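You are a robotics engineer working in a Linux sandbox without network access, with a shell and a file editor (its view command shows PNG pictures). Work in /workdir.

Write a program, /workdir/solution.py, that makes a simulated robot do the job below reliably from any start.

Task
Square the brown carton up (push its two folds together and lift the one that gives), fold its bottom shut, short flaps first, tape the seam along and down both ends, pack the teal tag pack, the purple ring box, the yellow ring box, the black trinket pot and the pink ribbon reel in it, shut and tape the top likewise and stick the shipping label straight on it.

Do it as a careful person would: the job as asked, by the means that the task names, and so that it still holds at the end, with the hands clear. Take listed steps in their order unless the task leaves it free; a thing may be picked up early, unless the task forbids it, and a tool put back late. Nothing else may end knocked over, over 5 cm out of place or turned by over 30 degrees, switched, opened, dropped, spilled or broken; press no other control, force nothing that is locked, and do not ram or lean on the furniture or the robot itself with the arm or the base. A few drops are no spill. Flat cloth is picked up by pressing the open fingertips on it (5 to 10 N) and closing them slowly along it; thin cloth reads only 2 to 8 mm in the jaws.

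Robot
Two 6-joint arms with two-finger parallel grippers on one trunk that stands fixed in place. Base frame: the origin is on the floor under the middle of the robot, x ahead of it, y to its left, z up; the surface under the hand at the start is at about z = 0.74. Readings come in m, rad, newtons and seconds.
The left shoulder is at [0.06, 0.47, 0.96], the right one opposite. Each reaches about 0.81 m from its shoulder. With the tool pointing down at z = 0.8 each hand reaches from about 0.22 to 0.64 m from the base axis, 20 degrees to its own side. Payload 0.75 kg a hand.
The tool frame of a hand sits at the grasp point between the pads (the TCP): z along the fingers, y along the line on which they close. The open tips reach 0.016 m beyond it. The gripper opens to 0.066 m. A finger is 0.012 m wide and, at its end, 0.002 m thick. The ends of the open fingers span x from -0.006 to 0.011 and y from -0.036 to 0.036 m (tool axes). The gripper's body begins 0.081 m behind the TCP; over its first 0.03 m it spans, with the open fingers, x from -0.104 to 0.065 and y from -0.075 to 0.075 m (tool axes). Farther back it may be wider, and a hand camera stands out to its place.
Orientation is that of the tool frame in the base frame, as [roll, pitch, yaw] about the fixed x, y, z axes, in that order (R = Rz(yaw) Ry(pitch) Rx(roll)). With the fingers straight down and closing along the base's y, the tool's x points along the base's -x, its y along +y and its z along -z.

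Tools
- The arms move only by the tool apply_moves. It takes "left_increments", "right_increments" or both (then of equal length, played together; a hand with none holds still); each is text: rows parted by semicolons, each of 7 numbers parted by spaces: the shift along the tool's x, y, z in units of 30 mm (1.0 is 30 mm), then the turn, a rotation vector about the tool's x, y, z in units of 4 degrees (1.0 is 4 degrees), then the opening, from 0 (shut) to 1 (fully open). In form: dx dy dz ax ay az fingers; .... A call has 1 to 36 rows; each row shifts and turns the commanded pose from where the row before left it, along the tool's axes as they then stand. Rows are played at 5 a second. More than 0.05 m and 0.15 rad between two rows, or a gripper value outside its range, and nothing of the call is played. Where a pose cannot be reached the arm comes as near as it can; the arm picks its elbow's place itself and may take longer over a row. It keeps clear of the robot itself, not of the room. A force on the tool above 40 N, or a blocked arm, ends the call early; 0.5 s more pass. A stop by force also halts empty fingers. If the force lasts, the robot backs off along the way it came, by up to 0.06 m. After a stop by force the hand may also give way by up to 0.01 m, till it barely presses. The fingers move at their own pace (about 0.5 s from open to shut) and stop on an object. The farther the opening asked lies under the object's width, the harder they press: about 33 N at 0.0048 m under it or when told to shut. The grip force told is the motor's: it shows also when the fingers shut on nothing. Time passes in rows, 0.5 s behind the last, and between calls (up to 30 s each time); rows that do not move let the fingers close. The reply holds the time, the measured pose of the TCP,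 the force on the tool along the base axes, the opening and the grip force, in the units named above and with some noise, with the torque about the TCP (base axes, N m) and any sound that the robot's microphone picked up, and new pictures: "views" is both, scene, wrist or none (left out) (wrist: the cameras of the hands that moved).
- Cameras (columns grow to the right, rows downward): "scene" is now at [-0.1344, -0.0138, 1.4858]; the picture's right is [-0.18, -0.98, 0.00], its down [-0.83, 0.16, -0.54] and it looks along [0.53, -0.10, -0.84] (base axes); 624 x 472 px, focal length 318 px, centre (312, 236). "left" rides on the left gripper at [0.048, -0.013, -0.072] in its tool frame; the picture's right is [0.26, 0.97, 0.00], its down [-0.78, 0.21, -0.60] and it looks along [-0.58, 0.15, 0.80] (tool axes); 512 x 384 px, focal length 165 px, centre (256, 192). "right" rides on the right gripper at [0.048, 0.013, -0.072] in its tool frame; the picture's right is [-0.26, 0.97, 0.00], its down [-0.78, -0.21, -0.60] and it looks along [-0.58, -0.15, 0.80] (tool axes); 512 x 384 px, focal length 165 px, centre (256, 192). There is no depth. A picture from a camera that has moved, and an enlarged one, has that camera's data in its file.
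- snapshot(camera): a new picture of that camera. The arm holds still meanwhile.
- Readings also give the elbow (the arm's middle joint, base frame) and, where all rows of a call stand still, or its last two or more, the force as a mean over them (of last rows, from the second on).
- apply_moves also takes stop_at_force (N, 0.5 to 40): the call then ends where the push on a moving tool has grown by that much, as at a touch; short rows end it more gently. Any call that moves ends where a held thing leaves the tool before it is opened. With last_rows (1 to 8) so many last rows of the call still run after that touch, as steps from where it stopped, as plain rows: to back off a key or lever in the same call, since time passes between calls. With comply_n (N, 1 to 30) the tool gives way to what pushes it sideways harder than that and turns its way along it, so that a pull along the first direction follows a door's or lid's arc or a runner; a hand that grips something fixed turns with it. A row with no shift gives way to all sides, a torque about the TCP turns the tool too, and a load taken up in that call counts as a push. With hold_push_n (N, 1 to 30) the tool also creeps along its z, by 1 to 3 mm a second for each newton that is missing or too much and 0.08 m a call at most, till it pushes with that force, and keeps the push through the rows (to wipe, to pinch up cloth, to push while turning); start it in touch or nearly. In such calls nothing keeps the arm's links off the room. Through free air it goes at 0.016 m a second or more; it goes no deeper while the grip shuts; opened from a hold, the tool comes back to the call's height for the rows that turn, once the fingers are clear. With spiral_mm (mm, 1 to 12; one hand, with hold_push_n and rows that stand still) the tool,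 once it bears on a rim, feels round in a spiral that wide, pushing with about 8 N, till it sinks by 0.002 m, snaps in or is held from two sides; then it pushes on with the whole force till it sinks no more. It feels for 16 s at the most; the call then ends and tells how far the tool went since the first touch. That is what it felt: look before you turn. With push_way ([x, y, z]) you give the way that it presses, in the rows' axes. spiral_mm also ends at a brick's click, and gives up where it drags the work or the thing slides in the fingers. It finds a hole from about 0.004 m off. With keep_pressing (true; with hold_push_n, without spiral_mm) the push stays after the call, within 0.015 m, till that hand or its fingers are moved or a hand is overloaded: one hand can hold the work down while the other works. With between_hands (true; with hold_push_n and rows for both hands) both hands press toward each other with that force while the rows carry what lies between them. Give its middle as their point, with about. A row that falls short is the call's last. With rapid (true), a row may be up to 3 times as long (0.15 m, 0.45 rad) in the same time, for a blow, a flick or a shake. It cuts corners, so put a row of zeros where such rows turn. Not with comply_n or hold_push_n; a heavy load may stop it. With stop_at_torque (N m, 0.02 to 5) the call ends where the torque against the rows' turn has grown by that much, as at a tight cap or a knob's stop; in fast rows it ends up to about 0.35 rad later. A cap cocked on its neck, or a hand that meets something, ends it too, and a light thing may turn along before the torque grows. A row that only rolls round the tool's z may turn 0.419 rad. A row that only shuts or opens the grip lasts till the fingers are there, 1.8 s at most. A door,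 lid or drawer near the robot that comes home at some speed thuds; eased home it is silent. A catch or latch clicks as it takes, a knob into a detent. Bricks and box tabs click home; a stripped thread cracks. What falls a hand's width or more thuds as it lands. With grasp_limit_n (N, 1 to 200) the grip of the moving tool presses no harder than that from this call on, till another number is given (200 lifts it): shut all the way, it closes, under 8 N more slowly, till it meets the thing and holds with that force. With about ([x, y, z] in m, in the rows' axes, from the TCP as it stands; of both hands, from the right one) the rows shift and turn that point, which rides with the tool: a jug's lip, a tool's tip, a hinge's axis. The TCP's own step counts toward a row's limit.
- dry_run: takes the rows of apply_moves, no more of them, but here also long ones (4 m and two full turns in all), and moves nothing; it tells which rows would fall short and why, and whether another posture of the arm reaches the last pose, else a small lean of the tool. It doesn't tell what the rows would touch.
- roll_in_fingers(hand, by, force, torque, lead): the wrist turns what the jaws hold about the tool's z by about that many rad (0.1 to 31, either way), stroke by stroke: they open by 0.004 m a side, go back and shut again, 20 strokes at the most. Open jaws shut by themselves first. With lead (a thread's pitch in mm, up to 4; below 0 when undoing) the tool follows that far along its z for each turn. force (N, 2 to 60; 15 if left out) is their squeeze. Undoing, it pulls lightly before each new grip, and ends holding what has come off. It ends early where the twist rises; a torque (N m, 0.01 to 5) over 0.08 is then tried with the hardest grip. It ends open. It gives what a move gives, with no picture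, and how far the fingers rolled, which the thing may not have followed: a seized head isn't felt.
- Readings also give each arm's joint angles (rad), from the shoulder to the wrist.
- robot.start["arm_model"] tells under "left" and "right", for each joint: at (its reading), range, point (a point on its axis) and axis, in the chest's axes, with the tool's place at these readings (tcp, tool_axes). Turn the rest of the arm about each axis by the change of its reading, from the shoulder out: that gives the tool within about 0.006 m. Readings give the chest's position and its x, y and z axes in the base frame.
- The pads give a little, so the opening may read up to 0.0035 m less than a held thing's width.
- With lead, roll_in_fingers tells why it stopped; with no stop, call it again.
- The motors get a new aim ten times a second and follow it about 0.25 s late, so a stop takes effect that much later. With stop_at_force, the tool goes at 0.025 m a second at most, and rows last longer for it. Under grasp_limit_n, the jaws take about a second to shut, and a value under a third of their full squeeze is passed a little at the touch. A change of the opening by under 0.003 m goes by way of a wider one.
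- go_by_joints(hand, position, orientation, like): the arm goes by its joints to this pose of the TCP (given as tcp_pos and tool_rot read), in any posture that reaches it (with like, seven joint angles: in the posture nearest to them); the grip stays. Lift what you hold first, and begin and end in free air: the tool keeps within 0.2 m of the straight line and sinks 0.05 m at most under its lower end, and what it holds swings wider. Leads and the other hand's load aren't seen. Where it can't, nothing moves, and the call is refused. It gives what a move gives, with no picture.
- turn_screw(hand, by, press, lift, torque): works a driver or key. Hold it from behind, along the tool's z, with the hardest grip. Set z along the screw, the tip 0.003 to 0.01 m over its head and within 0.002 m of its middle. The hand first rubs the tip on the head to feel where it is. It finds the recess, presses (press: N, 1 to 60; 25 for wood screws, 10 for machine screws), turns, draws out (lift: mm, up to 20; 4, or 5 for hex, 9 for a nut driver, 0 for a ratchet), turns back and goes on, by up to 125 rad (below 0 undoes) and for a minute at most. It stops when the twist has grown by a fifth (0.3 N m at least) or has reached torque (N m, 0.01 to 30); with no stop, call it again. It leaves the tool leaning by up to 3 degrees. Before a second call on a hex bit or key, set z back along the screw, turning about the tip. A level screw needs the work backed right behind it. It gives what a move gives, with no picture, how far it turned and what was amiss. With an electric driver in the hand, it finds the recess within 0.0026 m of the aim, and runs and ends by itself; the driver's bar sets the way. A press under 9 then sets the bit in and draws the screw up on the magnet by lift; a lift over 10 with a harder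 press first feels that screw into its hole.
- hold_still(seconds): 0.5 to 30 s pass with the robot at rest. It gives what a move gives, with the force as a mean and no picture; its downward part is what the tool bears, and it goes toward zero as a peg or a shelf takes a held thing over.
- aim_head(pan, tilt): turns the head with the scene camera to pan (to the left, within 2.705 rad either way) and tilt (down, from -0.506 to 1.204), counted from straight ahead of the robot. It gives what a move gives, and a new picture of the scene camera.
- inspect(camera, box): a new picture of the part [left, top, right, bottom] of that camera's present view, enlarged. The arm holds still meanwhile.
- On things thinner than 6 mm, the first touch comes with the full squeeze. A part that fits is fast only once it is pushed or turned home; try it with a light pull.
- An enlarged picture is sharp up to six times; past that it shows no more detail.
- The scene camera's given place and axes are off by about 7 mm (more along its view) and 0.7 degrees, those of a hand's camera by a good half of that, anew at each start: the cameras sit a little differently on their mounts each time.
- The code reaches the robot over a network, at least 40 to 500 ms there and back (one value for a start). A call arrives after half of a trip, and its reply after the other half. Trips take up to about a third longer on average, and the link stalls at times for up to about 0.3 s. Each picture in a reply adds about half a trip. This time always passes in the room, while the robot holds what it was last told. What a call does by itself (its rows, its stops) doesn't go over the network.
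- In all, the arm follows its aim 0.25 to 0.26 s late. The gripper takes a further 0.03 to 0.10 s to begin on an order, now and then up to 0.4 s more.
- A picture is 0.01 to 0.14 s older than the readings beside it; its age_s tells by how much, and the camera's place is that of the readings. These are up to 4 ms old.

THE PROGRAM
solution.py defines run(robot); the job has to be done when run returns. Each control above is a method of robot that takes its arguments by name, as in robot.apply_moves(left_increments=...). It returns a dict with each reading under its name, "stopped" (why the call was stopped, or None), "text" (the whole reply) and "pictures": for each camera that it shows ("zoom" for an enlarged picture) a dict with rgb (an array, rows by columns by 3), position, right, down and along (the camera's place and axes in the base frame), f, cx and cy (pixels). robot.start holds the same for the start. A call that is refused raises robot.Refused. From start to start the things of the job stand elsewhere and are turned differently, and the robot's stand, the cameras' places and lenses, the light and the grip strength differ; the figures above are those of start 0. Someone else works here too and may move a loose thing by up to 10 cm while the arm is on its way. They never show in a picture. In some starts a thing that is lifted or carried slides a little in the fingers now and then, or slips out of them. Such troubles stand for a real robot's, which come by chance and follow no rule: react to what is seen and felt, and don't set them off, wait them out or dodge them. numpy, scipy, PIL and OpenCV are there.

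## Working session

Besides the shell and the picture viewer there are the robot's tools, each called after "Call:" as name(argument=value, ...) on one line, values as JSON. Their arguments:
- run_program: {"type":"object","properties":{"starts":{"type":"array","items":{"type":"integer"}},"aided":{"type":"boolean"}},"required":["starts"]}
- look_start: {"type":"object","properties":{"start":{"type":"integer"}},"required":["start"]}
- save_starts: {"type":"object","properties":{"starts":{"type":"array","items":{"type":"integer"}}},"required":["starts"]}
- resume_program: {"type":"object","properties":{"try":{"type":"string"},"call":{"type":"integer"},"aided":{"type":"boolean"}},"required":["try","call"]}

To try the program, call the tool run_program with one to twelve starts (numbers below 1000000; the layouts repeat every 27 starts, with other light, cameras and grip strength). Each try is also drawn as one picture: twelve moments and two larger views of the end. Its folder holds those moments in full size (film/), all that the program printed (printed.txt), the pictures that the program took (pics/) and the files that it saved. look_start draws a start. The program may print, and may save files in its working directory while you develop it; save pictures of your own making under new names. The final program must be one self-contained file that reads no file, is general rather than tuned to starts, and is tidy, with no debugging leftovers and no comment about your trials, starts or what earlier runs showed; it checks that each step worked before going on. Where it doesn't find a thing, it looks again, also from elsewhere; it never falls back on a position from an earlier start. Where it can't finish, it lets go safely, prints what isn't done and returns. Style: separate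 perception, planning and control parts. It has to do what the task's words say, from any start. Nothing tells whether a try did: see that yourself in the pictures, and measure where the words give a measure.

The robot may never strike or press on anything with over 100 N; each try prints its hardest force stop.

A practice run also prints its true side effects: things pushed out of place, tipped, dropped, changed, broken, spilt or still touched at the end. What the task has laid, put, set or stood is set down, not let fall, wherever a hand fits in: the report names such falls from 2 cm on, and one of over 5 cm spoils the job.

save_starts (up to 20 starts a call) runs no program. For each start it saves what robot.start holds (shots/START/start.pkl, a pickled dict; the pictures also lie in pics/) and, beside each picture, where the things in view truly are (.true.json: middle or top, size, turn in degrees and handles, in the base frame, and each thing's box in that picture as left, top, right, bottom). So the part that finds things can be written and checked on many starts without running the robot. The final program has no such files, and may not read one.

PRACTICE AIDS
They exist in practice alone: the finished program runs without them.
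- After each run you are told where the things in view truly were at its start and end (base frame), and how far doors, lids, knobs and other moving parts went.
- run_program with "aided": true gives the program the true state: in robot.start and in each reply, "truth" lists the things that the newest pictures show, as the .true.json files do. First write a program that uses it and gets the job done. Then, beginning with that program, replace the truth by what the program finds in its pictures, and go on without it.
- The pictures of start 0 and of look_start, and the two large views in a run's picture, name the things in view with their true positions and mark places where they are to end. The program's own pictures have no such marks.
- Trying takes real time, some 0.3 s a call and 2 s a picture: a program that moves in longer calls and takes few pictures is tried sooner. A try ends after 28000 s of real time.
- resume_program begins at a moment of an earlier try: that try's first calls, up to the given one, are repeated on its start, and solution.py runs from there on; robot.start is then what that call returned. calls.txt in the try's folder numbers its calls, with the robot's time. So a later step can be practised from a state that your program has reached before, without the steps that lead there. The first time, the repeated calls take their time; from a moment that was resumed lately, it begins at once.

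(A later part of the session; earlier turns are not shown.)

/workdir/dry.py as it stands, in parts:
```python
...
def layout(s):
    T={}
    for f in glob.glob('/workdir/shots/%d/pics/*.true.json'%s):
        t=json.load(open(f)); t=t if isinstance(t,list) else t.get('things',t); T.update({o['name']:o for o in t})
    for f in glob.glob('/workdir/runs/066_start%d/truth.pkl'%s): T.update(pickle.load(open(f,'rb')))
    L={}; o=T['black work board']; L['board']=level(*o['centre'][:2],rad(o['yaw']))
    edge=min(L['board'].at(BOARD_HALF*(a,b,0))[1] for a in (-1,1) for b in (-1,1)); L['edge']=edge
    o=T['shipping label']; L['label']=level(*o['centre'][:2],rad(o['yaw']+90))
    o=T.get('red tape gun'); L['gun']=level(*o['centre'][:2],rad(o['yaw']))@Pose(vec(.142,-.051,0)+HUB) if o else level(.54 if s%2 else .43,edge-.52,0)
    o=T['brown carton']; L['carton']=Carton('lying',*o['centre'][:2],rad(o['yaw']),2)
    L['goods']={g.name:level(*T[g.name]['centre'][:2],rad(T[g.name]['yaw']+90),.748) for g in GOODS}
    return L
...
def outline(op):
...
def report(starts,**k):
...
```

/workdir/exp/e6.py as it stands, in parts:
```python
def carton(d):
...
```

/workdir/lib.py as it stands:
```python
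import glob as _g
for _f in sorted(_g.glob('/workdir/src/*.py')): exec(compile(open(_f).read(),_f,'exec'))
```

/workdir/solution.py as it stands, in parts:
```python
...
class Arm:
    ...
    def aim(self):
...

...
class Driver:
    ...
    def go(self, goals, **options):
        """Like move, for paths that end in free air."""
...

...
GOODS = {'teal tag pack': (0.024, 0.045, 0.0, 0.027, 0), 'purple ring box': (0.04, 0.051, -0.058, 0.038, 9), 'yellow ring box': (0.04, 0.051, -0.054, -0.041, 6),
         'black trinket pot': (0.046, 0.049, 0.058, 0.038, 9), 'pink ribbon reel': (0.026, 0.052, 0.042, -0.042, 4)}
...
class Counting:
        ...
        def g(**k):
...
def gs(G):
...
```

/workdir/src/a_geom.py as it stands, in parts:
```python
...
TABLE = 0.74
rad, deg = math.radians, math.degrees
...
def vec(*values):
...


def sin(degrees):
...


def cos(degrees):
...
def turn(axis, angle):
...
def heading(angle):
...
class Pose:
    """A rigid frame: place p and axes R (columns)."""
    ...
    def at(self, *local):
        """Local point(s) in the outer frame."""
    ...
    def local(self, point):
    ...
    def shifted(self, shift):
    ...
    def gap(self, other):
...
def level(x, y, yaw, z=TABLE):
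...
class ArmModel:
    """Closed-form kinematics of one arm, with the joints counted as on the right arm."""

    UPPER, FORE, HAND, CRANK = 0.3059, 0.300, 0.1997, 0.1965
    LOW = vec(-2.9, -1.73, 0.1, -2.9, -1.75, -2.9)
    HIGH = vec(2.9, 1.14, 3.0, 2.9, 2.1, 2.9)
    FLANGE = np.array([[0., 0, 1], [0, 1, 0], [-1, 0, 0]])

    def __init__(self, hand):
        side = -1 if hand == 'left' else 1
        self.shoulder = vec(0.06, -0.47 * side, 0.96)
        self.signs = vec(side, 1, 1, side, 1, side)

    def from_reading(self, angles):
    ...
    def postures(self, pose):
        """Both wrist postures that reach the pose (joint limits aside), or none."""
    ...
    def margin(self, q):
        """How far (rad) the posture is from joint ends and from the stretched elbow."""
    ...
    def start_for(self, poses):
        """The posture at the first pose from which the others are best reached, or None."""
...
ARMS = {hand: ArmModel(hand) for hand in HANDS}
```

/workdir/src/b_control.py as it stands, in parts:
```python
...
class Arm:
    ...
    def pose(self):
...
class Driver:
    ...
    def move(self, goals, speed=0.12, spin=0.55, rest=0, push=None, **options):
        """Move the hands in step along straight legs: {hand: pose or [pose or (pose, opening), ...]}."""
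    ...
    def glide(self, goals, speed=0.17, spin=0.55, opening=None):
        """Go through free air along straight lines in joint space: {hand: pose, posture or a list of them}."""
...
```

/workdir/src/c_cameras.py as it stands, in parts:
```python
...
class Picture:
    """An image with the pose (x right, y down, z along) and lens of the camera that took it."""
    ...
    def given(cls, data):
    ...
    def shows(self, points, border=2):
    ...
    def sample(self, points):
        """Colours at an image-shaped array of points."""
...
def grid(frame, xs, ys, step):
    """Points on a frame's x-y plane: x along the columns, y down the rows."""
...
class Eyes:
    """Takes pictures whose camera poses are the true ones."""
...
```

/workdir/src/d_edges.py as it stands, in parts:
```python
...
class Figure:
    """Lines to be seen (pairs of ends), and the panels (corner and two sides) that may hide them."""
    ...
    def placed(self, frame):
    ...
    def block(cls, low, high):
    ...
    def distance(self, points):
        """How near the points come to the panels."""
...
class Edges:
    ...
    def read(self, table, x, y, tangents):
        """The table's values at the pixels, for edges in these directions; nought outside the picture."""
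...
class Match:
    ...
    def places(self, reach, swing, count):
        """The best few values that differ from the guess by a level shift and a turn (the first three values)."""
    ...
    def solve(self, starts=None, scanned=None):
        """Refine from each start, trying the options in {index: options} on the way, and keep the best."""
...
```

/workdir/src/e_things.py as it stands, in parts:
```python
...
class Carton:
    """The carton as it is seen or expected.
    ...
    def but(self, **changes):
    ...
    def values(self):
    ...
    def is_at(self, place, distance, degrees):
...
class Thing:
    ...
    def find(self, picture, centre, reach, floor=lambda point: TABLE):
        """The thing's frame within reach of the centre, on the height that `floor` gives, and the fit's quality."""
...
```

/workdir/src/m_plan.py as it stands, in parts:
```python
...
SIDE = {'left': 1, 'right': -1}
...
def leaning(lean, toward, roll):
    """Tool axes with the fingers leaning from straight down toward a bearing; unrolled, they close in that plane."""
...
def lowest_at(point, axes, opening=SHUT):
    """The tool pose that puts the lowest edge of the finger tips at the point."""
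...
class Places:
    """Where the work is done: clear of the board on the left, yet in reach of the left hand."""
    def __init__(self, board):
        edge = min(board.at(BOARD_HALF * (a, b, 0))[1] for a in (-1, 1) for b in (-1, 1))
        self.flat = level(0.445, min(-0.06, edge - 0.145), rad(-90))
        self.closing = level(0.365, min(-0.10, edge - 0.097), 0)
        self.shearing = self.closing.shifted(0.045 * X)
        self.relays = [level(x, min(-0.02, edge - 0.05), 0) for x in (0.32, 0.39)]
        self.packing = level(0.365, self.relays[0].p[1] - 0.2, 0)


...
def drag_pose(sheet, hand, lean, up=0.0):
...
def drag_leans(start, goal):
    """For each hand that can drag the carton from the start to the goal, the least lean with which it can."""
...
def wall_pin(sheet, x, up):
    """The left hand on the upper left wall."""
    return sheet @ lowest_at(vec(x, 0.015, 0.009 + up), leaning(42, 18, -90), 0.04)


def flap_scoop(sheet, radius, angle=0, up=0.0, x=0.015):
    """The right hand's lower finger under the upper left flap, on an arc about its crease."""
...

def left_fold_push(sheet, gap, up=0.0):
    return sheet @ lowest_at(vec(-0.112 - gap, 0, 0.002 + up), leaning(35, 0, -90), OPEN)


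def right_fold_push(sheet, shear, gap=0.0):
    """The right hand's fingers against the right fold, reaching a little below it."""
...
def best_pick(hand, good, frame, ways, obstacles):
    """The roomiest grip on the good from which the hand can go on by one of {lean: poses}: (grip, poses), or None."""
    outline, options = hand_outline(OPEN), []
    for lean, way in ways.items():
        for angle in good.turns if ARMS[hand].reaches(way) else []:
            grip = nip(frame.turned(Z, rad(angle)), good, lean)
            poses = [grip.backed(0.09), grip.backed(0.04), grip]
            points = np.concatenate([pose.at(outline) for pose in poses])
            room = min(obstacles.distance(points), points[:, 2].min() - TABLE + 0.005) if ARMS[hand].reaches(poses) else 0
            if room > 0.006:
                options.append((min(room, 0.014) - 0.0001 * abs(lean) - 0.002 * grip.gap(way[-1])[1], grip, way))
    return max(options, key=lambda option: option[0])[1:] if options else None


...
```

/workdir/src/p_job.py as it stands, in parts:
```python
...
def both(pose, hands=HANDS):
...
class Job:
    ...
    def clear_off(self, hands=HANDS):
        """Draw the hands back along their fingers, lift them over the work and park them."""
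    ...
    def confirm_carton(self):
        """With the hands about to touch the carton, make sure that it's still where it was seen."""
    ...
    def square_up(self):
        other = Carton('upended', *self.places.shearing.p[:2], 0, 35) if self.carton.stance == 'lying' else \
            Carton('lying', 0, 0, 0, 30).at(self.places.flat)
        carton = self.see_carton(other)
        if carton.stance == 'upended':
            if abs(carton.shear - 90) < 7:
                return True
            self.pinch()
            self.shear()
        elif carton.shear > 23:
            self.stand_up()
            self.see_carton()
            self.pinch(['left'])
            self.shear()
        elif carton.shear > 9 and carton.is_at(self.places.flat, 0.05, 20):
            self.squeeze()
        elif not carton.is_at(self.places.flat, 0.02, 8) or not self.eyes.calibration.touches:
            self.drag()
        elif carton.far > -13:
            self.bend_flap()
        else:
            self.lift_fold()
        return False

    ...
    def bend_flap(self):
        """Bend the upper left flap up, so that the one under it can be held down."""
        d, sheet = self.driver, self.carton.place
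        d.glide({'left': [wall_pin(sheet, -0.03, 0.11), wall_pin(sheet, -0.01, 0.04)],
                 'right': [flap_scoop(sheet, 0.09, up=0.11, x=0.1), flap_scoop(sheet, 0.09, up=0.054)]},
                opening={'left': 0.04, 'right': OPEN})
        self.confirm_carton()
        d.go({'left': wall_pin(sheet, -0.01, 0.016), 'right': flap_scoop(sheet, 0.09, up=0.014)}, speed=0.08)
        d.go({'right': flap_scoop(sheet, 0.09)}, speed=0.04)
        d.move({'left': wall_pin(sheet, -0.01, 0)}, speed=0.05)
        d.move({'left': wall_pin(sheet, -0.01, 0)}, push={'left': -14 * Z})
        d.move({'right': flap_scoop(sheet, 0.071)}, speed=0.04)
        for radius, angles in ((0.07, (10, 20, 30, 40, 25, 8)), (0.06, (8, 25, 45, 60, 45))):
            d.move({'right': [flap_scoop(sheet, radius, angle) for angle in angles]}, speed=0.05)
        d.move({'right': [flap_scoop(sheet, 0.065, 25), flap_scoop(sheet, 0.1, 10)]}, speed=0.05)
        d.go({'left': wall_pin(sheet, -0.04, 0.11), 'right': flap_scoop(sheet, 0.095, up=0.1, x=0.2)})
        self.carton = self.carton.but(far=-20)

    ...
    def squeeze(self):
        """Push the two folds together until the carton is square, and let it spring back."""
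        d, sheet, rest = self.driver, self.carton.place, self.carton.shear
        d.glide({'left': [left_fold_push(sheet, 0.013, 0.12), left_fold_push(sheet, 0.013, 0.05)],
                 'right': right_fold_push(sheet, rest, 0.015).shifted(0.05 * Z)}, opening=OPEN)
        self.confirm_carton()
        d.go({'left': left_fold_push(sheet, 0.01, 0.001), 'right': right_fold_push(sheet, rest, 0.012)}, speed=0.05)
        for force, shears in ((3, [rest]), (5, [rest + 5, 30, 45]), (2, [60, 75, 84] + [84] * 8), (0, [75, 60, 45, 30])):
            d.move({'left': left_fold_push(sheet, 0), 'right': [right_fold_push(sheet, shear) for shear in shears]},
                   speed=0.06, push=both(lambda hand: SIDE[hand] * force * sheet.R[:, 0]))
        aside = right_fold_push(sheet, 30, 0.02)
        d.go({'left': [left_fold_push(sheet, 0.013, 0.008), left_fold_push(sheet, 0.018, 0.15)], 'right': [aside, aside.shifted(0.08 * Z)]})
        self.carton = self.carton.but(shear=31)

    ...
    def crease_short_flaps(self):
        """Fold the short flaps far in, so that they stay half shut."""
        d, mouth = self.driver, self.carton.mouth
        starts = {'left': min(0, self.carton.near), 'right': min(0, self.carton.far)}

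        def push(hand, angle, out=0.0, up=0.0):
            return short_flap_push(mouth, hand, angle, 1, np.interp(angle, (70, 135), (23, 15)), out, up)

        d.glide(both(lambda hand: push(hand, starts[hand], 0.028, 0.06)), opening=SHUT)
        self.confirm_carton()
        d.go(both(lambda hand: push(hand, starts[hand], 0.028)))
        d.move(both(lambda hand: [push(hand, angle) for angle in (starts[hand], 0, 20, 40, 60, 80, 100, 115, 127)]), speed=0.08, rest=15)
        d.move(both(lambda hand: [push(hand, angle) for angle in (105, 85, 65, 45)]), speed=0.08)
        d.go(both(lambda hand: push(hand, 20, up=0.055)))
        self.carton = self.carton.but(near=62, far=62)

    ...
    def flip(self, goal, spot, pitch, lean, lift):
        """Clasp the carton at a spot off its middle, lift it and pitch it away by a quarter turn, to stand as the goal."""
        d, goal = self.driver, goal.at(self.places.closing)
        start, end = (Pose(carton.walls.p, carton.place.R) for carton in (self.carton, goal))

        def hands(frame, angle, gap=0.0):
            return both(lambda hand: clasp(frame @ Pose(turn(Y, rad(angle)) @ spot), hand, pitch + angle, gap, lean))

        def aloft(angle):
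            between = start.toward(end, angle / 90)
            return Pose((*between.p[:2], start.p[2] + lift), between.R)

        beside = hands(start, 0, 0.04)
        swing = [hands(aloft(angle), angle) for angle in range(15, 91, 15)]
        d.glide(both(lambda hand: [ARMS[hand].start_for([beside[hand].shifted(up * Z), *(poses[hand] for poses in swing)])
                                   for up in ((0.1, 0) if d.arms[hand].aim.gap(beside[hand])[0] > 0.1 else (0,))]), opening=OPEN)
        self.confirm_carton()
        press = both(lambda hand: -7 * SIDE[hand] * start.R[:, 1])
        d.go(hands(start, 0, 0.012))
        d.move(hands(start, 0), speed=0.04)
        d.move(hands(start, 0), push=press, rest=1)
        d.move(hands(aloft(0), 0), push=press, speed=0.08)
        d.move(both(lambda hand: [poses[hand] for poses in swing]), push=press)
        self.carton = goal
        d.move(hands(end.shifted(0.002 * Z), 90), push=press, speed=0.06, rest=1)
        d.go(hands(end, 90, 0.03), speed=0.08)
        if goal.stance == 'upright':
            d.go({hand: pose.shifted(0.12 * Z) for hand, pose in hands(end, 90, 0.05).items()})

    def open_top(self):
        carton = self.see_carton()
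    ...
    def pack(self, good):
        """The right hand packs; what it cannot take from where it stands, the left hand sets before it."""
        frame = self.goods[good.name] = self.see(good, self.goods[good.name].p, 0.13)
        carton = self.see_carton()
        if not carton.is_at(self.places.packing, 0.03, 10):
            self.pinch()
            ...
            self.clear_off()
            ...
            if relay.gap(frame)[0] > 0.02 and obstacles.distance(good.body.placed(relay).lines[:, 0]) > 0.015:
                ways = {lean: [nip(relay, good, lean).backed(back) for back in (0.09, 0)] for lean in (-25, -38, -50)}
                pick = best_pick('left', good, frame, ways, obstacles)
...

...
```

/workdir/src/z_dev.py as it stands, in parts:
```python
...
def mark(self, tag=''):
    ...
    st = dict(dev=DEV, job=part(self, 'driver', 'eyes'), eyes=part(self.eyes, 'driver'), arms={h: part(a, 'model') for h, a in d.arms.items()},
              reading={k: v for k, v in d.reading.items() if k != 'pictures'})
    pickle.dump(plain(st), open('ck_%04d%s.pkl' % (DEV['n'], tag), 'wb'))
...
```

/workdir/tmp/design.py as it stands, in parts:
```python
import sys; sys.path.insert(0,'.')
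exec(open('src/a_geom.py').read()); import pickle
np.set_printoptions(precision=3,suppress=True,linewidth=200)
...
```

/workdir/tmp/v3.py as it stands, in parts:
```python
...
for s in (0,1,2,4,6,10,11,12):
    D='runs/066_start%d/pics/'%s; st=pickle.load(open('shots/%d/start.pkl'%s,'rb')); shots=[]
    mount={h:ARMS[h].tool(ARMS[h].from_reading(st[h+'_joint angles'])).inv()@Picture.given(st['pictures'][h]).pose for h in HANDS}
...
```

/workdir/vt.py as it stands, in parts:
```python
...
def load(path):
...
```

```bash
cd /workdir; python3 - <<'E'
import re
def sub(f,a,b,n=1):
    s=open(f).read(); assert s.count(a)>=1,(f,a); 
    if n==1: assert s.count(a)==1,(f,a,s.count(a))
    open(f,'w').write(s.replace(a,b))
M='src/m_plan.py'; P='src/p_job.py'
sub(M,"lowest_at(vec(x, 0.015, 0.009 + up), leaning(42, 18, -90), 0.04)","lowest_at(vec(x, 0.008, 0.009 + up), leaning(48, 25, -90), 0.04)")
sub(M,"""        self.closing = level""","""        self.slide = max(0.0, self.flat.p[1] - edge + 0.205)  # by which the left hand must get off the board to lean over
        self.closing = level""")
sub(M,'''def left_fold_push(sheet, gap, up=0.0):
    return sheet @ lowest_at(vec(-0.112 - gap, 0, 0.002 + up), leaning(35, 0, -90), OPEN)
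''','''def left_fold_push(sheet, shear, gap=0.0, up=0.0):
    """The left hand's fingers against the left fold, leaning away as the wall comes up."""
    return sheet @ lowest_at(vec(-0.112 - gap, 0, 0.002 + up), leaning(np.interp(shear, (50, 75), (18, 35)), 0, -90), OPEN)
''')
sub(P,'''        d.glide({'left': [left_fold_push(sheet, 0.013, 0.12), left_fold_push(sheet, 0.013, 0.05)],
                 'right': right_fold_push(sheet, rest, 0.015).shifted(0.05 * Z)}, opening=OPEN)
        self.confirm_carton()
        d.go({'left': left_fold_push(sheet, 0.01, 0.001), 'right': right_fold_push(sheet, rest, 0.012)}, speed=0.05)
        for force, shears in ((3, [rest]), (5, [rest + 5, 30, 45]), (2, [60, 75, 84] + [84] * 8), (0, [75, 60, 45, 30])):
            d.move({'left': left_fold_push(sheet, 0), 'right': [right_fold_push(sheet, shear) for shear in shears]},
                   speed=0.06, push=both(lambda hand: SIDE[hand] * force * sheet.R[:, 0]))
        aside = right_fold_push(sheet, 30, 0.02)
        d.go({'left': [left_fold_push(sheet, 0.013, 0.008), left_fold_push(sheet, 0.018, 0.15)], 'right': [aside, aside.shifted(0.08 * Z)]})
''','''        pushes = {'left': left_fold_push, 'right': right_fold_push}

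        def push(hand, shear):
            return pushes[hand](sheet @ Pose(np.interp(shear, (30, 60), (0, self.places.slide)) * X), shear)

        d.glide({'left': [left_fold_push(sheet, rest, 0.013, 0.12), left_fold_push(sheet, rest, 0.013, 0.05)],
                 'right': right_fold_push(sheet, rest, 0.015).shifted(0.05 * Z)}, opening=OPEN)
        self.confirm_carton()
        d.go({'left': left_fold_push(sheet, rest, 0.01, 0.001), 'right': right_fold_push(sheet, rest, 0.012)}, speed=0.05)
        for force, shears in ((3, [rest]), (5, [rest + 5, 30, 45]), (2, [60, 75, 84] + [84] * 8), (0, [75, 60, 45, 30])):
            d.move(both(lambda hand: [push(hand, shear) for shear in shears]),
                   speed=0.06, push=both(lambda hand: SIDE[hand] * force * sheet.R[:, 0]))
        aside = right_fold_push(sheet, 30, 0.02)
        d.go({'left': [left_fold_push(sheet, 30, 0.01, 0.008), left_fold_push(sheet, 30, 0.015, 0.15)], 'right': [aside, aside.shifted(0.08 * Z)]})
''')
sub(P,"wall_pin(sheet, -0.01,","wall_pin(sheet, -0.02,",n=0)
sub(P,"[flap_scoop(sheet, 0.09, up=0.11, x=0.1), flap_scoop","[flap_scoop(sheet, 0.08, up=0.15, x=0.1), flap_scoop")
sub(P,"np.interp(angle, (70, 135), (23, 15)), out, up)","np.interp(angle, (0, 60, 135), (32, 23, 15)), out, up)")
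sub(P,"push(hand, starts[hand], 0.028, 0.06)), opening=SHUT)","push(hand, starts[hand], 0.028, 0.05)), opening=SHUT)")
sub(P,'''        d.glide(both(lambda hand: [ARMS[hand].start_for([beside[hand].shifted(up * Z), *(poses[hand] for poses in swing)])
                                   for up in ((0.1, 0) if d.arms[hand].aim.gap(beside[hand])[0] > 0.1 else (0,))]), opening=OPEN)
''','''        d.glide(both(lambda hand: [ARMS[hand].start_for([beside[hand].shifted(up * (Z + 0.5 * SIDE[hand] * Y)), *(poses[hand] for poses in swing)])
                                   for up in (0.1, 0)]), opening=OPEN)
''')
sub(P,'''        if goal.stance == 'upright':
            d.go({hand: pose.shifted(0.12 * Z) for hand, pose in hands(end, 90, 0.05).items()})
''','''        d.go({hand: pose.shifted(0.12 * Z) for hand, pose in hands(end, 90, 0.05).items()})
        self.clear_off()
''')
sub(P,"for lean in (-25, -38, -50)}","for lean in (-17, -25, -38, -50)}")
sub(M,"if room > 0.006:","if room > 0.005:")
E
cat > tmp/rep.py <<'E'
import sys; sys.path.insert(0,'/workdir')
from dry import *
a=sys.argv[1:]; last=int(a[0]); report([int(x) for x in a[1:]],last=last)
E
ls shots; time python3 tmp/rep.py 11 7 0
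```

```text
0
1
10
11
12
13
2
3
4
5
6
7
8
9
NOT DONE pack the teal tag pack
7 edge 0.112 t 775
Trying again, as the left hand cannot reach [ 0.445 -0.044  0.76 ] pointing [ 0.   -0.31 -0.95].
Trying again, as the left hand cannot reach [ 0.445 -0.044  0.76 ] pointing [ 0.   -0.31 -0.95].
Trying again, as the left hand cannot reach [ 0.445 -0.044  0.76 ] pointing [ 0.   -0.31 -0.95].
Trying again, as the left hand cannot reach [ 0.445 -0.044  0.76 ] pointing [ 0.   -0.31 -0.95].
Trying again, as the left hand cannot reach [ 0.445 -0.044  0.76 ] pointing [ 0.   -0.31 -0.95].
Trying again, as the left hand cannot reach [ 0.445 -0.044  0.76 ] pointing [ 0.   -0.31 -0.95].
NOT DONE square the carton up
0 edge 0.012 t 226
bend_flap:lyin hands 0.002  starts [7, 0]
bend_flap:lyin r plate 0.000 finger line197 starts [7, 0]
shear/splay:upen l q4 0.182  starts [7]
crease_short_flaps:upen l carton 0.011 finger line373 starts [7]
crease_short_flaps:upen hands 0.004  starts [7]
fold:upen r carton 0.008 finger line410 starts [7]
fold:upen l q4 0.190  starts [7]
take_gun:upen r q4 0.161  starts [7]
put_gun_back:upen r q4 0.161  starts [7]
flip:on e l q4 0.198  starts [7]
hand_on/take:upri l goods 0.008 finger line652 starts [7]
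bend_flap:lyin l joint 0.069 [-53.  61.  59. -35.  15.  42.] starts [0]
squeeze:lyin l joint 0.045 [-48.  63.  46. -14.  59.  48.] starts [0]
withdraw/clear_off:lyin r carton 0.010 finger line53 starts [0]
real	0m44.844s
user	0m44.855s
sys	0m0.176s
```

```bash
cd /workdir; cat > tmp/sq.py <<'E'
import sys; sys.path.insert(0,'/workdir')
from dry import *
Ls=[layout(s) for s in range(14)]
for s,L in enumerate(Ls):
    print(s,'edge %.3f'%L['edge'],'board',L['board'].p[:2].round(3),round(deg(L['board'].yaw)),'goods miny-edge',[ (g.name.split()[0][:3],round(L['goods'][g.name].p[0],2),round(L['goods'][g.name].p[1]-L['edge'],3)) for g in GOODS if L['goods'][g.name].p[1]-L['edge']<.08], 'carton',np.round(L['carton'].values[:2],3),round(deg(L['carton'].yaw)))
res=[]
for lean in (25,30,35,40,45,50,55):
  for T in (0,20,35,50,65):
    for roll in (-120,-90,-60,-30,0,30,60,90):
      worst=[9,9,9]
      for L in Ls:
        pl=Places(L['board']); sheet=pl.flat
        P=sheet@lowest_at(vec(-.112,0,.002),leaning(lean,T,roll),SHUT)
        q=ARMS['left'].solve(P); m=-1 if q is None else ARMS['left'].margin(q)
        worst[0]=min(worst[0],m)
        if m<.03: break
        pts=P.at(outline(SHUT))
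        G=sum([x.body.placed(L['goods'][x.name]) for x in GOODS],BOARD.placed(L['board'])+Figure.block(vec(-.1,-.125,0),vec(.1,.125,.008)).placed(L['board']))
        worst[1]=min(worst[1],G.distance(pts),pts[outline(SHUT)[:,2]<-.02][:,2].min()-TABLE)
      else:
        # wall clearance: signed distance of the non-tip points from the wall plane at shear 84
        loc=sheet.local(pts[outline(SHUT)[:,2]<0]); loc=loc[(abs(loc[:,1])<.125)&(loc[:,2]<.16)]
        w=(-(loc[:,0]+.112)*sin(84)+(loc[:,2]-.003)*cos(84)).min()
        res.append((min(worst[1],w+.004),lean,T,roll,np.round(worst[:2],3),round(w,3),round(deg(q[4]))))
for r in sorted(res,key=lambda r:-r[0])[:25]: print(r)
E
python3 tmp/sq.py
```

```text
Traceback (most recent call last):
  File "/workdir/tmp/sq.py", line 3, in <module>
    Ls=[layout(s) for s in range(14)]
        ~~~~~~^^^
  File "/workdir/dry.py", line 13, in layout
    o=T['brown carton']; L['carton']=Carton('lying',*o['centre'][:2],rad(o['yaw']),2)
      ~^^^^^^^^^^^^^^^^
KeyError: 'brown carton'
```

```bash
cd /workdir; python3 - <<'E'
import json,glob
for s in range(14):
    T={}
    for f in glob.glob('/workdir/shots/%d/pics/*.true.json'%s):
        t=json.load(open(f)); t=t if isinstance(t,list) else t.get('things',t); T.update({o['name']:o for o in t})
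    print(s,[k for k in T if 'carton' in k or 'gun' in k][:6], [ (k,T[k].get('centre'),T[k].get('yaw')) for k in T if k in('brown carton','brown carton back wall','brown carton inside')])
E
```

```text
0 ['brown carton', 'brown carton inside', 'brown carton left wall', 'brown carton back wall', 'brown carton front bottom flap', 'brown carton left bottom flap'] [('brown carton', [0.386, -0.152, 0.742], -96.0), ('brown carton inside', None, -96.0), ('brown carton back wall', [0.37, -0.301, 0.751], None)]
1 ['brown carton', 'brown carton inside', 'brown carton left bottom flap', 'brown carton front bottom flap', 'brown carton left wall', 'brown carton left top flap'] [('brown carton', [0.441, -0.111, 0.742], -62.0), ('brown carton inside', None, -62.0), ('brown carton back wall', [0.511, -0.244, 0.751], None)]
2 ['brown carton inside', 'brown carton front bottom flap', 'brown carton back bottom flap', 'brown carton left bottom flap', 'brown carton back wall', 'brown carton left wall'] [('brown carton inside', None, -116.0), ('brown carton back wall', [0.393, -0.297, 0.751], None)]
3 ['brown carton', 'brown carton inside', 'brown carton left bottom flap', 'brown carton front bottom flap', 'brown carton left wall', 'brown carton back bottom flap'] [('brown carton', [0.469, -0.17, 0.742], -78.0), ('brown carton inside', None, -78.0)]
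4 ['brown carton', 'brown carton inside', 'brown carton left bottom flap', 'brown carton front bottom flap', 'brown carton left wall', 'brown carton back bottom flap'] [('brown carton', [0.434, -0.064, 0.742], -61.0), ('brown carton inside', None, -61.0), ('brown carton back wall', [0.508, -0.194, 0.751], None)]
5 ['brown carton', 'brown carton inside', 'brown carton back bottom flap', 'brown carton back wall', 'brown carton front bottom flap', 'brown carton left bottom flap'] [('brown carton', [0.475, -0.043, 0.742], -119.0), ('brown carton inside', None, -119.0), ('brown carton back wall', [0.404, -0.174, 0.751], None)]
6 ['brown carton inside', 'brown carton left bottom flap', 'brown carton front bottom flap', 'brown carton left wall', 'brown carton back bottom flap', 'brown carton back wall'] [('brown carton inside', None, -80.0), ('brown carton back wall', [0.495, -0.248, 0.751], None)]
7 ['brown carton', 'brown carton inside', 'brown carton left bottom flap', 'brown carton front bottom flap', 'brown carton left wall', 'brown carton back bottom flap'] [('brown carton', [0.419, -0.052, 0.742], -85.0), ('brown carton inside', None, -85.0), ('brown carton back wall', [0.431, -0.201, 0.751], None)]
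8 ['brown carton', 'brown carton inside', 'brown carton left bottom flap', 'brown carton left wall', 'brown carton front bottom flap', 'brown carton left top flap'] [('brown carton', [0.396, -0.107, 0.742], -109.0), ('brown carton inside', None, -109.0), ('brown carton back wall', [0.347, -0.248, 0.751], None)]
9 ['brown carton', 'brown carton inside', 'brown carton front bottom flap', 'brown carton left bottom flap', 'brown carton back bottom flap', 'brown carton left wall'] [('brown carton', [0.412, -0.042, 0.742], -113.0), ('brown carton inside', None, -113.0), ('brown carton back wall', [0.354, -0.18, 0.751], None)]
10 ['brown carton', 'brown carton inside', 'brown carton left bottom flap', 'brown carton left wall', 'brown carton front bottom flap', 'brown carton left top flap'] [('brown carton', [0.37, -0.15, 0.742], -64.0), ('brown carton inside', None, -64.0), ('brown carton back wall', [0.436, -0.285, 0.751], None)]
11 ['brown carton', 'brown carton inside', 'brown carton back wall', 'brown carton back bottom flap', 'brown carton front bottom flap', 'brown carton left wall'] [('brown carton', [0.394, -0.102, 0.742], -71.0), ('brown carton inside', None, -71.0), ('brown carton back wall', [0.442, -0.244, 0.751], None)]
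12 ['brown carton inside', 'brown carton front bottom flap', 'brown carton left bottom flap', 'brown carton left wall', 'brown carton back wall', 'brown carton back bottom flap'] [('brown carton inside', None, -105.0), ('brown carton back wall', [0.384, -0.306, 0.751], None)]
13 ['brown carton inside', 'brown carton left bottom flap', 'brown carton front bottom flap', 'brown carton left wall', 'brown carton back bottom flap', 'brown carton left top flap'] [('brown carton inside', None, -88.0), ('brown carton back wall', [0.476, -0.358, 0.751], None)]
```

```bash
cd /workdir; python3 - <<'E'
s=open('dry.py').read()
s=s.replace("""    o=T['brown carton']; L['carton']=Carton('lying',*o['centre'][:2],rad(o['yaw']),2)
""","""    yaw=rad(T['brown carton inside']['yaw']); c=vec(*T['brown carton']['centre']) if 'brown carton' in T else vec(*T['brown carton back wall']['centre'])-.15*heading(yaw)
    L['carton']=Carton('lying',*c[:2],yaw,2)
""")
open('dry.py','w').write(s)
E
python3 tmp/sq.py
```

```text
0 edge 0.012 board [0.404 0.112] -90 goods miny-edge [('yel', np.float64(0.32), np.float64(0.05)), ('pin', np.float64(0.41), np.float64(0.05))] carton [ 0.386 -0.152] -96
1 edge 0.058 board [0.447 0.158] -90 goods miny-edge [('yel', np.float64(0.36), np.float64(0.049)), ('pin', np.float64(0.45), np.float64(0.05))] carton [ 0.441 -0.111] -62
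2 edge 0.024 board [0.381 0.154] 177 goods miny-edge [('tea', np.float64(0.38), np.float64(0.044))] carton [ 0.458 -0.162] -116
3 edge -0.005 board [0.342 0.122] -179 goods miny-edge [('tea', np.float64(0.34), np.float64(0.041))] carton [ 0.469 -0.17 ] -78
4 edge 0.108 board [0.41 0.21] -91 goods miny-edge [('yel', np.float64(0.32), np.float64(0.053)), ('pin', np.float64(0.41), np.float64(0.052))] carton [ 0.434 -0.064] -61
5 edge 0.112 board [0.404 0.212] -90 goods miny-edge [('yel', np.float64(0.32), np.float64(0.05)), ('pin', np.float64(0.41), np.float64(0.05))] carton [ 0.475 -0.043] -119
6 edge 0.062 board [0.454 0.162] -90 goods miny-edge [('yel', np.float64(0.37), np.float64(0.05)), ('pin', np.float64(0.46), np.float64(0.05))] carton [ 0.469 -0.1  ] -80
7 edge 0.112 board [0.454 0.212] -90 goods miny-edge [('yel', np.float64(0.37), np.float64(0.05)), ('pin', np.float64(0.46), np.float64(0.05))] carton [ 0.419 -0.052] -85
8 edge 0.109 board [0.4   0.211] -91 goods miny-edge [('yel', np.float64(0.31), np.float64(0.054)), ('pin', np.float64(0.4), np.float64(0.052))] carton [ 0.396 -0.107] -109
9 edge 0.112 board [0.404 0.212] -90 goods miny-edge [('yel', np.float64(0.32), np.float64(0.05)), ('pin', np.float64(0.41), np.float64(0.05))] carton [ 0.412 -0.042] -113
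10 edge 0.036 board [0.332 0.168] 176 goods miny-edge [('tea', np.float64(0.33), np.float64(0.046))] carton [ 0.37 -0.15] -64
11 edge 0.063 board [0.368 0.199] -7 goods miny-edge [('pur', np.float64(0.31), np.float64(0.057)), ('yel', np.float64(0.41), np.float64(0.046))] carton [ 0.394 -0.102] -71
12 edge 0.012 board [0.404 0.112] -90 goods miny-edge [('yel', np.float64(0.32), np.float64(0.05)), ('pin', np.float64(0.41), np.float64(0.05))] carton [ 0.424 -0.162] -105
13 edge 0.012 board [0.404 0.112] -90 goods miny-edge [('yel', np.float64(0.32), np.float64(0.05)), ('pin', np.float64(0.41), np.float64(0.05))] carton [ 0.471 -0.208] -88
(np.float64(0.0005339521112784609), 40, 0, -90, array([0.144, 0.001]), np.float64(-0.002), 37)
(np.float64(0.00048140135591367983), 45, 0, -120, array([0.145, 0.   ]), np.float64(-0.0), 37)
(np.float64(0.00038319960938193454), 45, 0, -60, array([0.155, 0.   ]), np.float64(-0.0), 36)
(np.float64(0.0003357092829439079), 35, 0, 30, array([0.121, 0.   ]), np.float64(-0.003), -40)
(np.float64(0.0002861003037086668), 40, 0, -120, array([0.139, 0.   ]), np.float64(-0.003), 37)
(np.float64(0.00028068325398977745), 40, 0, 0, array([0.149, 0.   ]), np.float64(0.006), -37)
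(np.float64(0.00021306043184774815), 50, 35, 0, array([0.191, 0.   ]), np.float64(-0.0), -10)
(np.float64(0.00019246595250087755), 45, 0, 0, array([0.151, 0.   ]), np.float64(0.008), -36)
(np.float64(0.00018019484660536378), 45, 20, -90, array([0.233, 0.   ]), np.float64(-0.002), 17)
(np.float64(0.00015363683057066646), 40, 20, -120, array([0.222, 0.   ]), np.float64(-0.002), 19)
(np.float64(0.00014997847153590417), 45, 0, -30, array([0.163, 0.   ]), np.float64(0.002), -36)
(np.float64(0.00013560800197021106), 45, 20, -120, array([0.231, 0.   ]), np.float64(0.0), 17)
(np.float64(9.81797403207807e-05), 35, 0, 0, array([0.137, 0.   ]), np.float64(0.001), -39)
(np.float64(8.757085737193249e-05), 50, 0, 0, array([0.145, 0.   ]), np.float64(0.01), -37)
(np.float64(8.406515470713202e-05), 55, 0, -120, array([0.13, 0.  ]), np.float64(0.005), 39)
(np.float64(7.917420310760894e-05), 50, 0, -30, array([0.158, 0.   ]), np.float64(0.005), -37)
(np.float64(7.758918134159742e-05), 55, 20, -120, array([0.221, 0.   ]), np.float64(0.005), 24)
(np.float64(7.508239964393315e-05), 35, 0, -30, array([0.146, 0.   ]), np.float64(-0.004), 39)
(np.float64(6.651023127945965e-05), 50, 0, -120, array([0.141, 0.   ]), np.float64(0.002), 37)
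(np.float64(5.5503479823970636e-05), 45, 20, -30, array([0.239, 0.   ]), np.float64(-0.003), -16)
(np.float64(5.188747260809201e-05), 50, 20, -90, array([0.233, 0.   ]), np.float64(0.001), 19)
(np.float64(5.0979247690929874e-05), 55, 35, -120, array([0.245, 0.   ]), np.float64(0.006), -17)
(np.float64(4.268106725024978e-05), 50, 0, -60, array([0.151, 0.   ]), np.float64(0.002), 37)
(np.float64(4.268106725024978e-05), 50, 20, -60, array([0.217, 0.   ]), np.float64(0.001), 19)
(np.float64(3.906151756316589e-05), 40, 0, -60, array([0.15, 0.  ]), np.float64(-0.003), 37)
```

```bash
cd /workdir; cat > tmp/sq.py <<'E'
import sys; sys.path.insert(0,'/workdir')
from dry import *
Ls=[layout(s) for s in range(14)]
def moved(L,dy):
    L=dict(L); L['board']=L['board'].shifted(dy*Y); L['goods']={k:v.shifted(dy*Y) for k,v in L['goods'].items()}; L['edge']+=dy; return L
Ls+= [moved(Ls[11],-.076),moved(Ls[3],-.008).copy()]
for op,fw in ((OPEN,0),(SHUT,0),(SHUT,12),(SHUT,22)):
  for lean,sl in ((10,0),(14,0),(18,0),(22,0),(26,0),(26,.03),(35,.06),(35,.05),(38,.07)):
      ms=[];gs=[]
      for L in Ls:
        pl=Places(L['board']); sheet=pl.flat@Pose(sl/.06*pl.slide*X)
        P=sheet@lowest_at(vec(-.112-.012*(sl==0),0,.002),turn(X,rad(fw))@leaning(lean,0,-90),op)
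        q=ARMS['left'].solve(P); ms.append(-1 if q is None else ARMS['left'].margin(q))
        pts=P.at(outline(op))
        G=sum([x.body.placed(L['goods'][x.name]) for x in GOODS],Figure.block(vec(-.1,-.125,0),vec(.1,.125,.008)).placed(L['board']))
        gs.append(G.distance(pts))
      print(op,fw,lean,sl,'reach %.3f (%d) goods %.3f (%d)'%(min(ms),np.argmin(ms),min(gs),np.argmin(gs)))
E
python3 tmp/sq.py
```

```text
0.066 0 10 0 reach -1.000 (14) goods 0.016 (11)
0.066 0 14 0 reach -0.105 (14) goods 0.011 (11)
0.066 0 18 0 reach -0.015 (14) goods 0.007 (11)
0.066 0 22 0 reach 0.041 (14) goods 0.003 (11)
0.066 0 26 0 reach 0.082 (14) goods 0.001 (14)
0.066 0 26 0.03 reach -0.123 (14) goods 0.009 (11)
0.066 0 35 0.06 reach -0.161 (14) goods 0.011 (11)
0.066 0 35 0.05 reach -0.089 (14) goods 0.005 (11)
0.066 0 38 0.07 reach -0.183 (14) goods 0.014 (14)
0.0 0 10 0 reach -1.000 (14) goods 0.014 (11)
0.0 0 14 0 reach -0.105 (14) goods 0.010 (11)
0.0 0 18 0 reach -0.015 (14) goods 0.006 (11)
0.0 0 22 0 reach 0.041 (14) goods 0.002 (11)
0.0 0 26 0 reach 0.082 (14) goods 0.002 (11)
0.0 0 26 0.03 reach -0.123 (14) goods 0.009 (11)
0.0 0 35 0.06 reach -0.161 (14) goods 0.011 (11)
0.0 0 35 0.05 reach -0.089 (14) goods 0.005 (11)
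0.0 0 38 0.07 reach -0.183 (14) goods 0.014 (14)
0.0 12 10 0 reach 0.016 (14) goods 0.013 (11)
0.0 12 14 0 reach 0.075 (14) goods 0.009 (11)
0.0 12 18 0 reach 0.120 (14) goods 0.006 (11)
0.0 12 22 0 reach 0.155 (14) goods 0.002 (11)
0.0 12 26 0 reach 0.182 (14) goods 0.001 (11)
0.0 12 26 0.03 reach 0.045 (14) goods 0.004 (11)
0.0 12 35 0.06 reach 0.002 (14) goods 0.010 (11)
0.0 12 35 0.05 reach 0.041 (14) goods 0.001 (11)
0.0 12 38 0.07 reach -0.019 (14) goods 0.011 (14)
0.0 22 10 0 reach 0.096 (14) goods 0.011 (11)
0.0 22 14 0 reach 0.141 (14) goods 0.006 (11)
0.0 22 18 0 reach 0.177 (14) goods 0.001 (11)
0.0 22 22 0 reach 0.205 (14) goods 0.000 (11)
0.0 22 26 0 reach 0.226 (14) goods 0.000 (14)
0.0 22 26 0.03 reach 0.107 (14) goods 0.002 (11)
0.0 22 35 0.06 reach 0.061 (14) goods 0.006 (11)
0.0 22 35 0.05 reach 0.093 (14) goods 0.001 (11)
0.0 22 38 0.07 reach 0.040 (14) goods 0.011 (14)
```

```bash
cd /workdir; cat > tmp/ed.py <<'E'
def sub(f,a,b,n=1):
    f={'M':'src/m_plan.py','P':'src/p_job.py','A':'src/a_geom.py','B':'src/b_control.py','C':'src/c_cameras.py','D':'src/d_edges.py','E':'src/e_things.py','Z':'src/z_dev.py'}.get(f,f)
    f=f if f.startswith('/') else '/workdir/'+f
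    s=open(f).read(); assert s.count(a)>=1,(f,a)
    if n==1: assert s.count(a)==1,(f,a,s.count(a))
    open(f,'w').write(s.replace(a,b))
def between(f,a,z,b):
    """replace from the start of a up to (not including) z"""
    f={'M':'src/m_plan.py','P':'src/p_job.py','A':'src/a_geom.py','B':'src/b_control.py','C':'src/c_cameras.py','D':'src/d_edges.py','E':'src/e_things.py','Z':'src/z_dev.py'}.get(f,f)
    f='/workdir/'+f; s=open(f).read(); assert s.count(a)==1,(a,s.count(a)); i=s.index(a); j=s.index(z,i+1)
    open(f,'w').write(s[:i]+b+s[j:])
E
python3 - <<'E'
import sys; sys.path.insert(0,'tmp')
from ed import *
sub('A',"HIGH = vec(2.9, 1.14,","HIGH = vec(2.9, 1.17,")
sub('M',"""        self.slide = max(0.0, self.flat.p[1] - edge + 0.205)  # by which the left hand must get off the board to lean over
""","""        self.slide = vec(np.clip(edge - 0.035, -0.05, 0), min(0, edge - 0.205 - self.flat.p[1]), 0)  # gives the left hand room to lean over
""")
sub('M',"np.interp(shear, (50, 75), (18, 35))","np.interp(shear, (30, 60), (18, 35))")
sub('P',"pushes[hand](sheet @ Pose(np.interp(shear, (30, 60), (0, self.places.slide)) * X), shear)","pushes[hand](sheet.shifted(np.interp(shear, (30, 60), (0, 1)) * self.places.slide), shear)")
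sub('P',"((3, [rest]), (5, [rest + 5, 30, 45]), (2, [60, 75, 84] + [84] * 8), (0, [75, 60, 45, 30]))","((3, [rest]), (5, [rest + 5, 30, 45]), (2, [60, 75, 84] + [84] * 8 + [75, 60, 45]), (0, [30]))")
sub('P',"""        elif carton.shear > 23:
""","""        elif carton.shear > 23 and carton.is_at(self.places.flat.shifted(0.04 * X), 0.06, 20):
""")
E
cat >> dry.py <<'E'
def moved(L,dy,dx=0,name=None):
    L=dict(L); v=vec(dx,dy,0); L['board']=L['board'].shifted(v); L['goods']={k:f.shifted(v) for k,f in L['goods'].items()}; L['edge']+=dy; L['gun']=L['gun'].shifted(dy*Y); L['label']=L['label'].shifted(dy*Y); L['carton']=L['carton'].but(y=L['carton'].y+dy); L['name']=name; return L
EXTRA={14:lambda:moved(layout(11),-.076,name=14),15:lambda:moved(layout(3),-.008,.09,name=15)}
E
cat > tmp/rep.py <<'E'
import sys; sys.path.insert(0,'/workdir')
from dry import *
a=sys.argv[1:]; last=int(a[0]); report([EXTRA[int(x)]() if int(x) in EXTRA else int(x) for x in a[1:]],last=last)
E
(python3 tmp/rep.py 2 0 1 2 3 4 5 6 14 > tmp/o1.txt &) ; python3 tmp/rep.py 2 7 8 9 10 11 12 13 15 | uniq; sleep 3; uniq tmp/o1.txt
```

```text
7 edge 0.112 t 194
8 edge 0.109 t 196
9 edge 0.112 t 195
10 edge 0.036 t 196
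11 edge 0.063 t 195
12 edge 0.012 t 194
13 edge 0.012 t 192
Trying again, as the left hand cannot reach [ 0.445 -0.048  0.76 ] pointing [ 0.   -0.31 -0.95].
NOT DONE square the carton up
15 edge -0.013 t 216
bend_flap:lyin hands 0.002  starts [8, 9, 7, 11, 10, 12, 15]
bend_flap:lyin r plate 0.000 finger line197 starts [10, 15, 7, 8, 9, 12, 13, 11]
shear/splay:upen l q4 0.182  starts [7, 8, 9, 10, 11, 12, 13]
drag:lyin CARTON gun 0.001  starts [13, 8]
lift_fold:lyin r gun 0.000 finger line219 starts [8]
squeeze:lyin r gun 0.001 finger line241 starts [8]
squeeze:lyin l feeder 0.000 finger line243 starts [10]
squeeze:lyin l goods 0.004 cube line243 starts [11]
drag:lyin l q4 0.191  starts [15, 12]
drag:lyin l goods 0.006 cube line186 starts [15, 12]
squeeze:lyin l joint 0.009 [-49.  67.  38. -13.  63.  45.] starts [15, 12]
lift_fold:lyin l plate 0.009 rail line227 starts [13]
drag:lyin CARTON card 0.000  starts [15]
bend_flap:lyin l joint 0.013 [-55.  66.  49. -24.  19.  29.] starts [15]
squeeze:lyin l span 0.008  starts [15]
0 edge 0.012 t 195
1 edge 0.058 t 195
NOT DONE square the carton up
2 edge 0.024 t 122
Trying again, as the left hand cannot reach [ 0.445 -0.04   0.76 ] pointing [ 0.   -0.31 -0.95].
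NOT DONE square the carton up
3 edge -0.005 t 215
4 edge 0.108 t 194
5 edge 0.112 t 194
6 edge 0.062 t 194
Trying again, as the left hand cannot reach [ 0.445 -0.049  0.76 ] pointing [ 0.   -0.31 -0.95].
NOT DONE square the carton up
14 edge -0.013 t 221
bend_flap:lyin hands 0.002  starts [5, 4, 1, 6, 0, 3, 14]
bend_flap:lyin r plate 0.000 finger line197 starts [14, 4, 5, 0, 6, 1, 3]
squeeze:lyin l joint 0.006 [-49.  67.  37. -13.  63.  45.] starts [14, 3, 0]
shear/splay:upen l q4 0.182  starts [0, 1, 4, 5, 6]
drag:lyin CARTON card 0.000  starts [2, 3, 6, 4, 5, 1]
bend_flap:lyin l joint 0.011 [-55.  66.  48. -23.  19.  29.] starts [14, 3]
drag:lyin l q4 0.192  starts [14]
drag:lyin l goods 0.000 cube line186 starts [14]
squeeze:lyin l span 0.008  starts [14]
squeeze:lyin l goods 0.009 finger line241 starts [14]
```

```bash
cd /workdir; cat > tmp/g1.py <<'E'
import sys; sys.path.insert(0,'/workdir')
from dry import *
import glob
DEV['pics']=False
for s in range(14):
    st=pickle.load(open('shots/%d/start.pkl'%s,'rb')); p=Picture.given(st['pictures']['scene'])
    t=grid(level(0,0,0),(.3,.6),(-.6,0),.004); p.gains=Eyes.TABLE_COLOUR/np.median(p.sample(t)[p.shows(t)],0)
    L=layout(s)
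    import io,contextlib
    with contextlib.redirect_stdout(io.StringIO()): f,q=GUN.find(p,vec(.5,-.5,0),.2)
    print(s,'edge %.3f'%L['edge'],f and (f.p.round(3),round(deg(f.yaw))),round(q,2),'harness',L['gun'].p.round(3),'label',L['label'].p.round(3),round(deg(L['label'].yaw)))
L=layout(7); pl=Places(L['board']); sheet=pl.flat
for P in (drag_pose(sheet,'right',15,.05),flap_scoop(sheet,.08,up=.15,x=.1),flap_scoop(sheet,.09,up=.054),flap_scoop(sheet,.09),flap_scoop(sheet,.06,60)):
    print([np.degrees(q).round() for q in ARMS['right'].postures(P)],np.degrees(ARMS['right'].solve(P)).round())
L=layout(2); pl=Places(L['board']); print(drag_leans(L['carton'].place,pl.flat))
st=L['carton'].place; g=st.shifted(pl.flat.at(DRAG_SPOTS['right'])-st.at(DRAG_SPOTS['right'])); print(g.p,drag_leans(g,pl.flat))
E
python3 tmp/g1.py
```

```text
0 edge 0.012 (array([ 0.533, -0.551,  0.74 ]), -2) 0.56 harness [ 0.535 -0.536  0.74 ] label [0.627 0.111 0.74 ] 6
1 edge 0.058 (array([ 0.568, -0.428,  0.74 ]), -3) 0.56 harness [ 0.57  -0.431  0.74 ] label [0.657 0.11  0.74 ] 22
2 edge 0.024 (array([ 0.535, -0.515,  0.74 ]), -5) 0.53 harness [ 0.52  -0.503  0.74 ] label [0.59  0.075 0.74 ] 0
3 edge -0.005 (array([ 0.501, -0.495,  0.74 ]), 6) 0.53 harness [ 0.54  -0.525  0.74 ] label [0.584 0.111 0.74 ] -6
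4 edge 0.108 (array([ 0.517, -0.433,  0.74 ]), 1) 0.53 harness [ 0.515 -0.43   0.74 ] label [0.644 0.182 0.74 ] 21
5 edge 0.112 (array([ 0.52 , -0.423,  0.74 ]), 1) 0.52 harness [ 0.54  -0.408  0.74 ] label [0.597 0.226 0.74 ] -7
6 edge 0.062 (array([ 0.557, -0.492,  0.74 ]), -1) 0.51 harness [ 0.561 -0.485  0.74 ] label [0.663 0.187 0.74 ] -6
7 edge 0.112 (array([ 0.578, -0.412,  0.74 ]), -2) 0.52 harness [ 0.54  -0.408  0.74 ] label [0.66  0.194 0.74 ] 1
8 edge 0.109 (array([ 0.501, -0.419,  0.74 ]), 0) 0.53 harness [ 0.43  -0.411  0.74 ] label [0.59  0.169 0.74 ] -1
9 edge 0.112 (array([ 0.551, -0.433,  0.74 ]), -2) 0.52 harness [ 0.54  -0.408  0.74 ] label [0.637 0.219 0.74 ] -4
10 edge 0.036 (array([ 0.457, -0.595,  0.74 ]), -1) 0.51 harness [ 0.461 -0.585  0.74 ] label [0.57  0.075 0.74 ] -27
11 edge 0.063 (array([ 0.526, -0.543,  0.74 ]), 0) 0.52 harness [ 0.513 -0.538  0.74 ] label [0.618 0.066 0.74 ] 18
12 edge 0.012 (array([ 0.518, -0.521,  0.74 ]), 0) 0.51 harness [ 0.519 -0.516  0.74 ] label [0.607 0.096 0.74 ] -16
13 edge 0.012 (array([ 0.527, -0.517,  0.74 ]), -1) 0.55 harness [ 0.54  -0.508  0.74 ] label [0.618 0.087 0.74 ] 0
[array([35., 29., 98., 10., 40., 58.]), array([  35.,   29.,   98., -170.,  -40., -122.])] [35. 29. 98. 10. 40. 58.]
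[array([  64.,    3.,  125.,  -63.,   39., -171.]), array([ 64.,   3., 125., 117., -39.,   9.])] [ 64.   3. 125. 117. -39.   9.]
[array([  71.,   27.,  112.,  -72.,   40., -153.]), array([ 71.,  27., 112., 108., -40.,  27.])] [  71.   27.  112.  -72.   40. -153.]
[array([  71.,   35.,  112.,  -82.,   38., -141.]), array([ 71.,  35., 112.,  98., -38.,  39.])] [  71.   35.  112.  -82.   38. -141.]
[array([  63.,   30.,  106.,  -73.,   35., -159.]), array([ 63.,  30., 106., 107., -35.,  21.])] [ 63.  30. 106. 107. -35.  21.]
{'right': 15}
[ 0.4932 -0.1322  0.74  ] {'right': 15}
```

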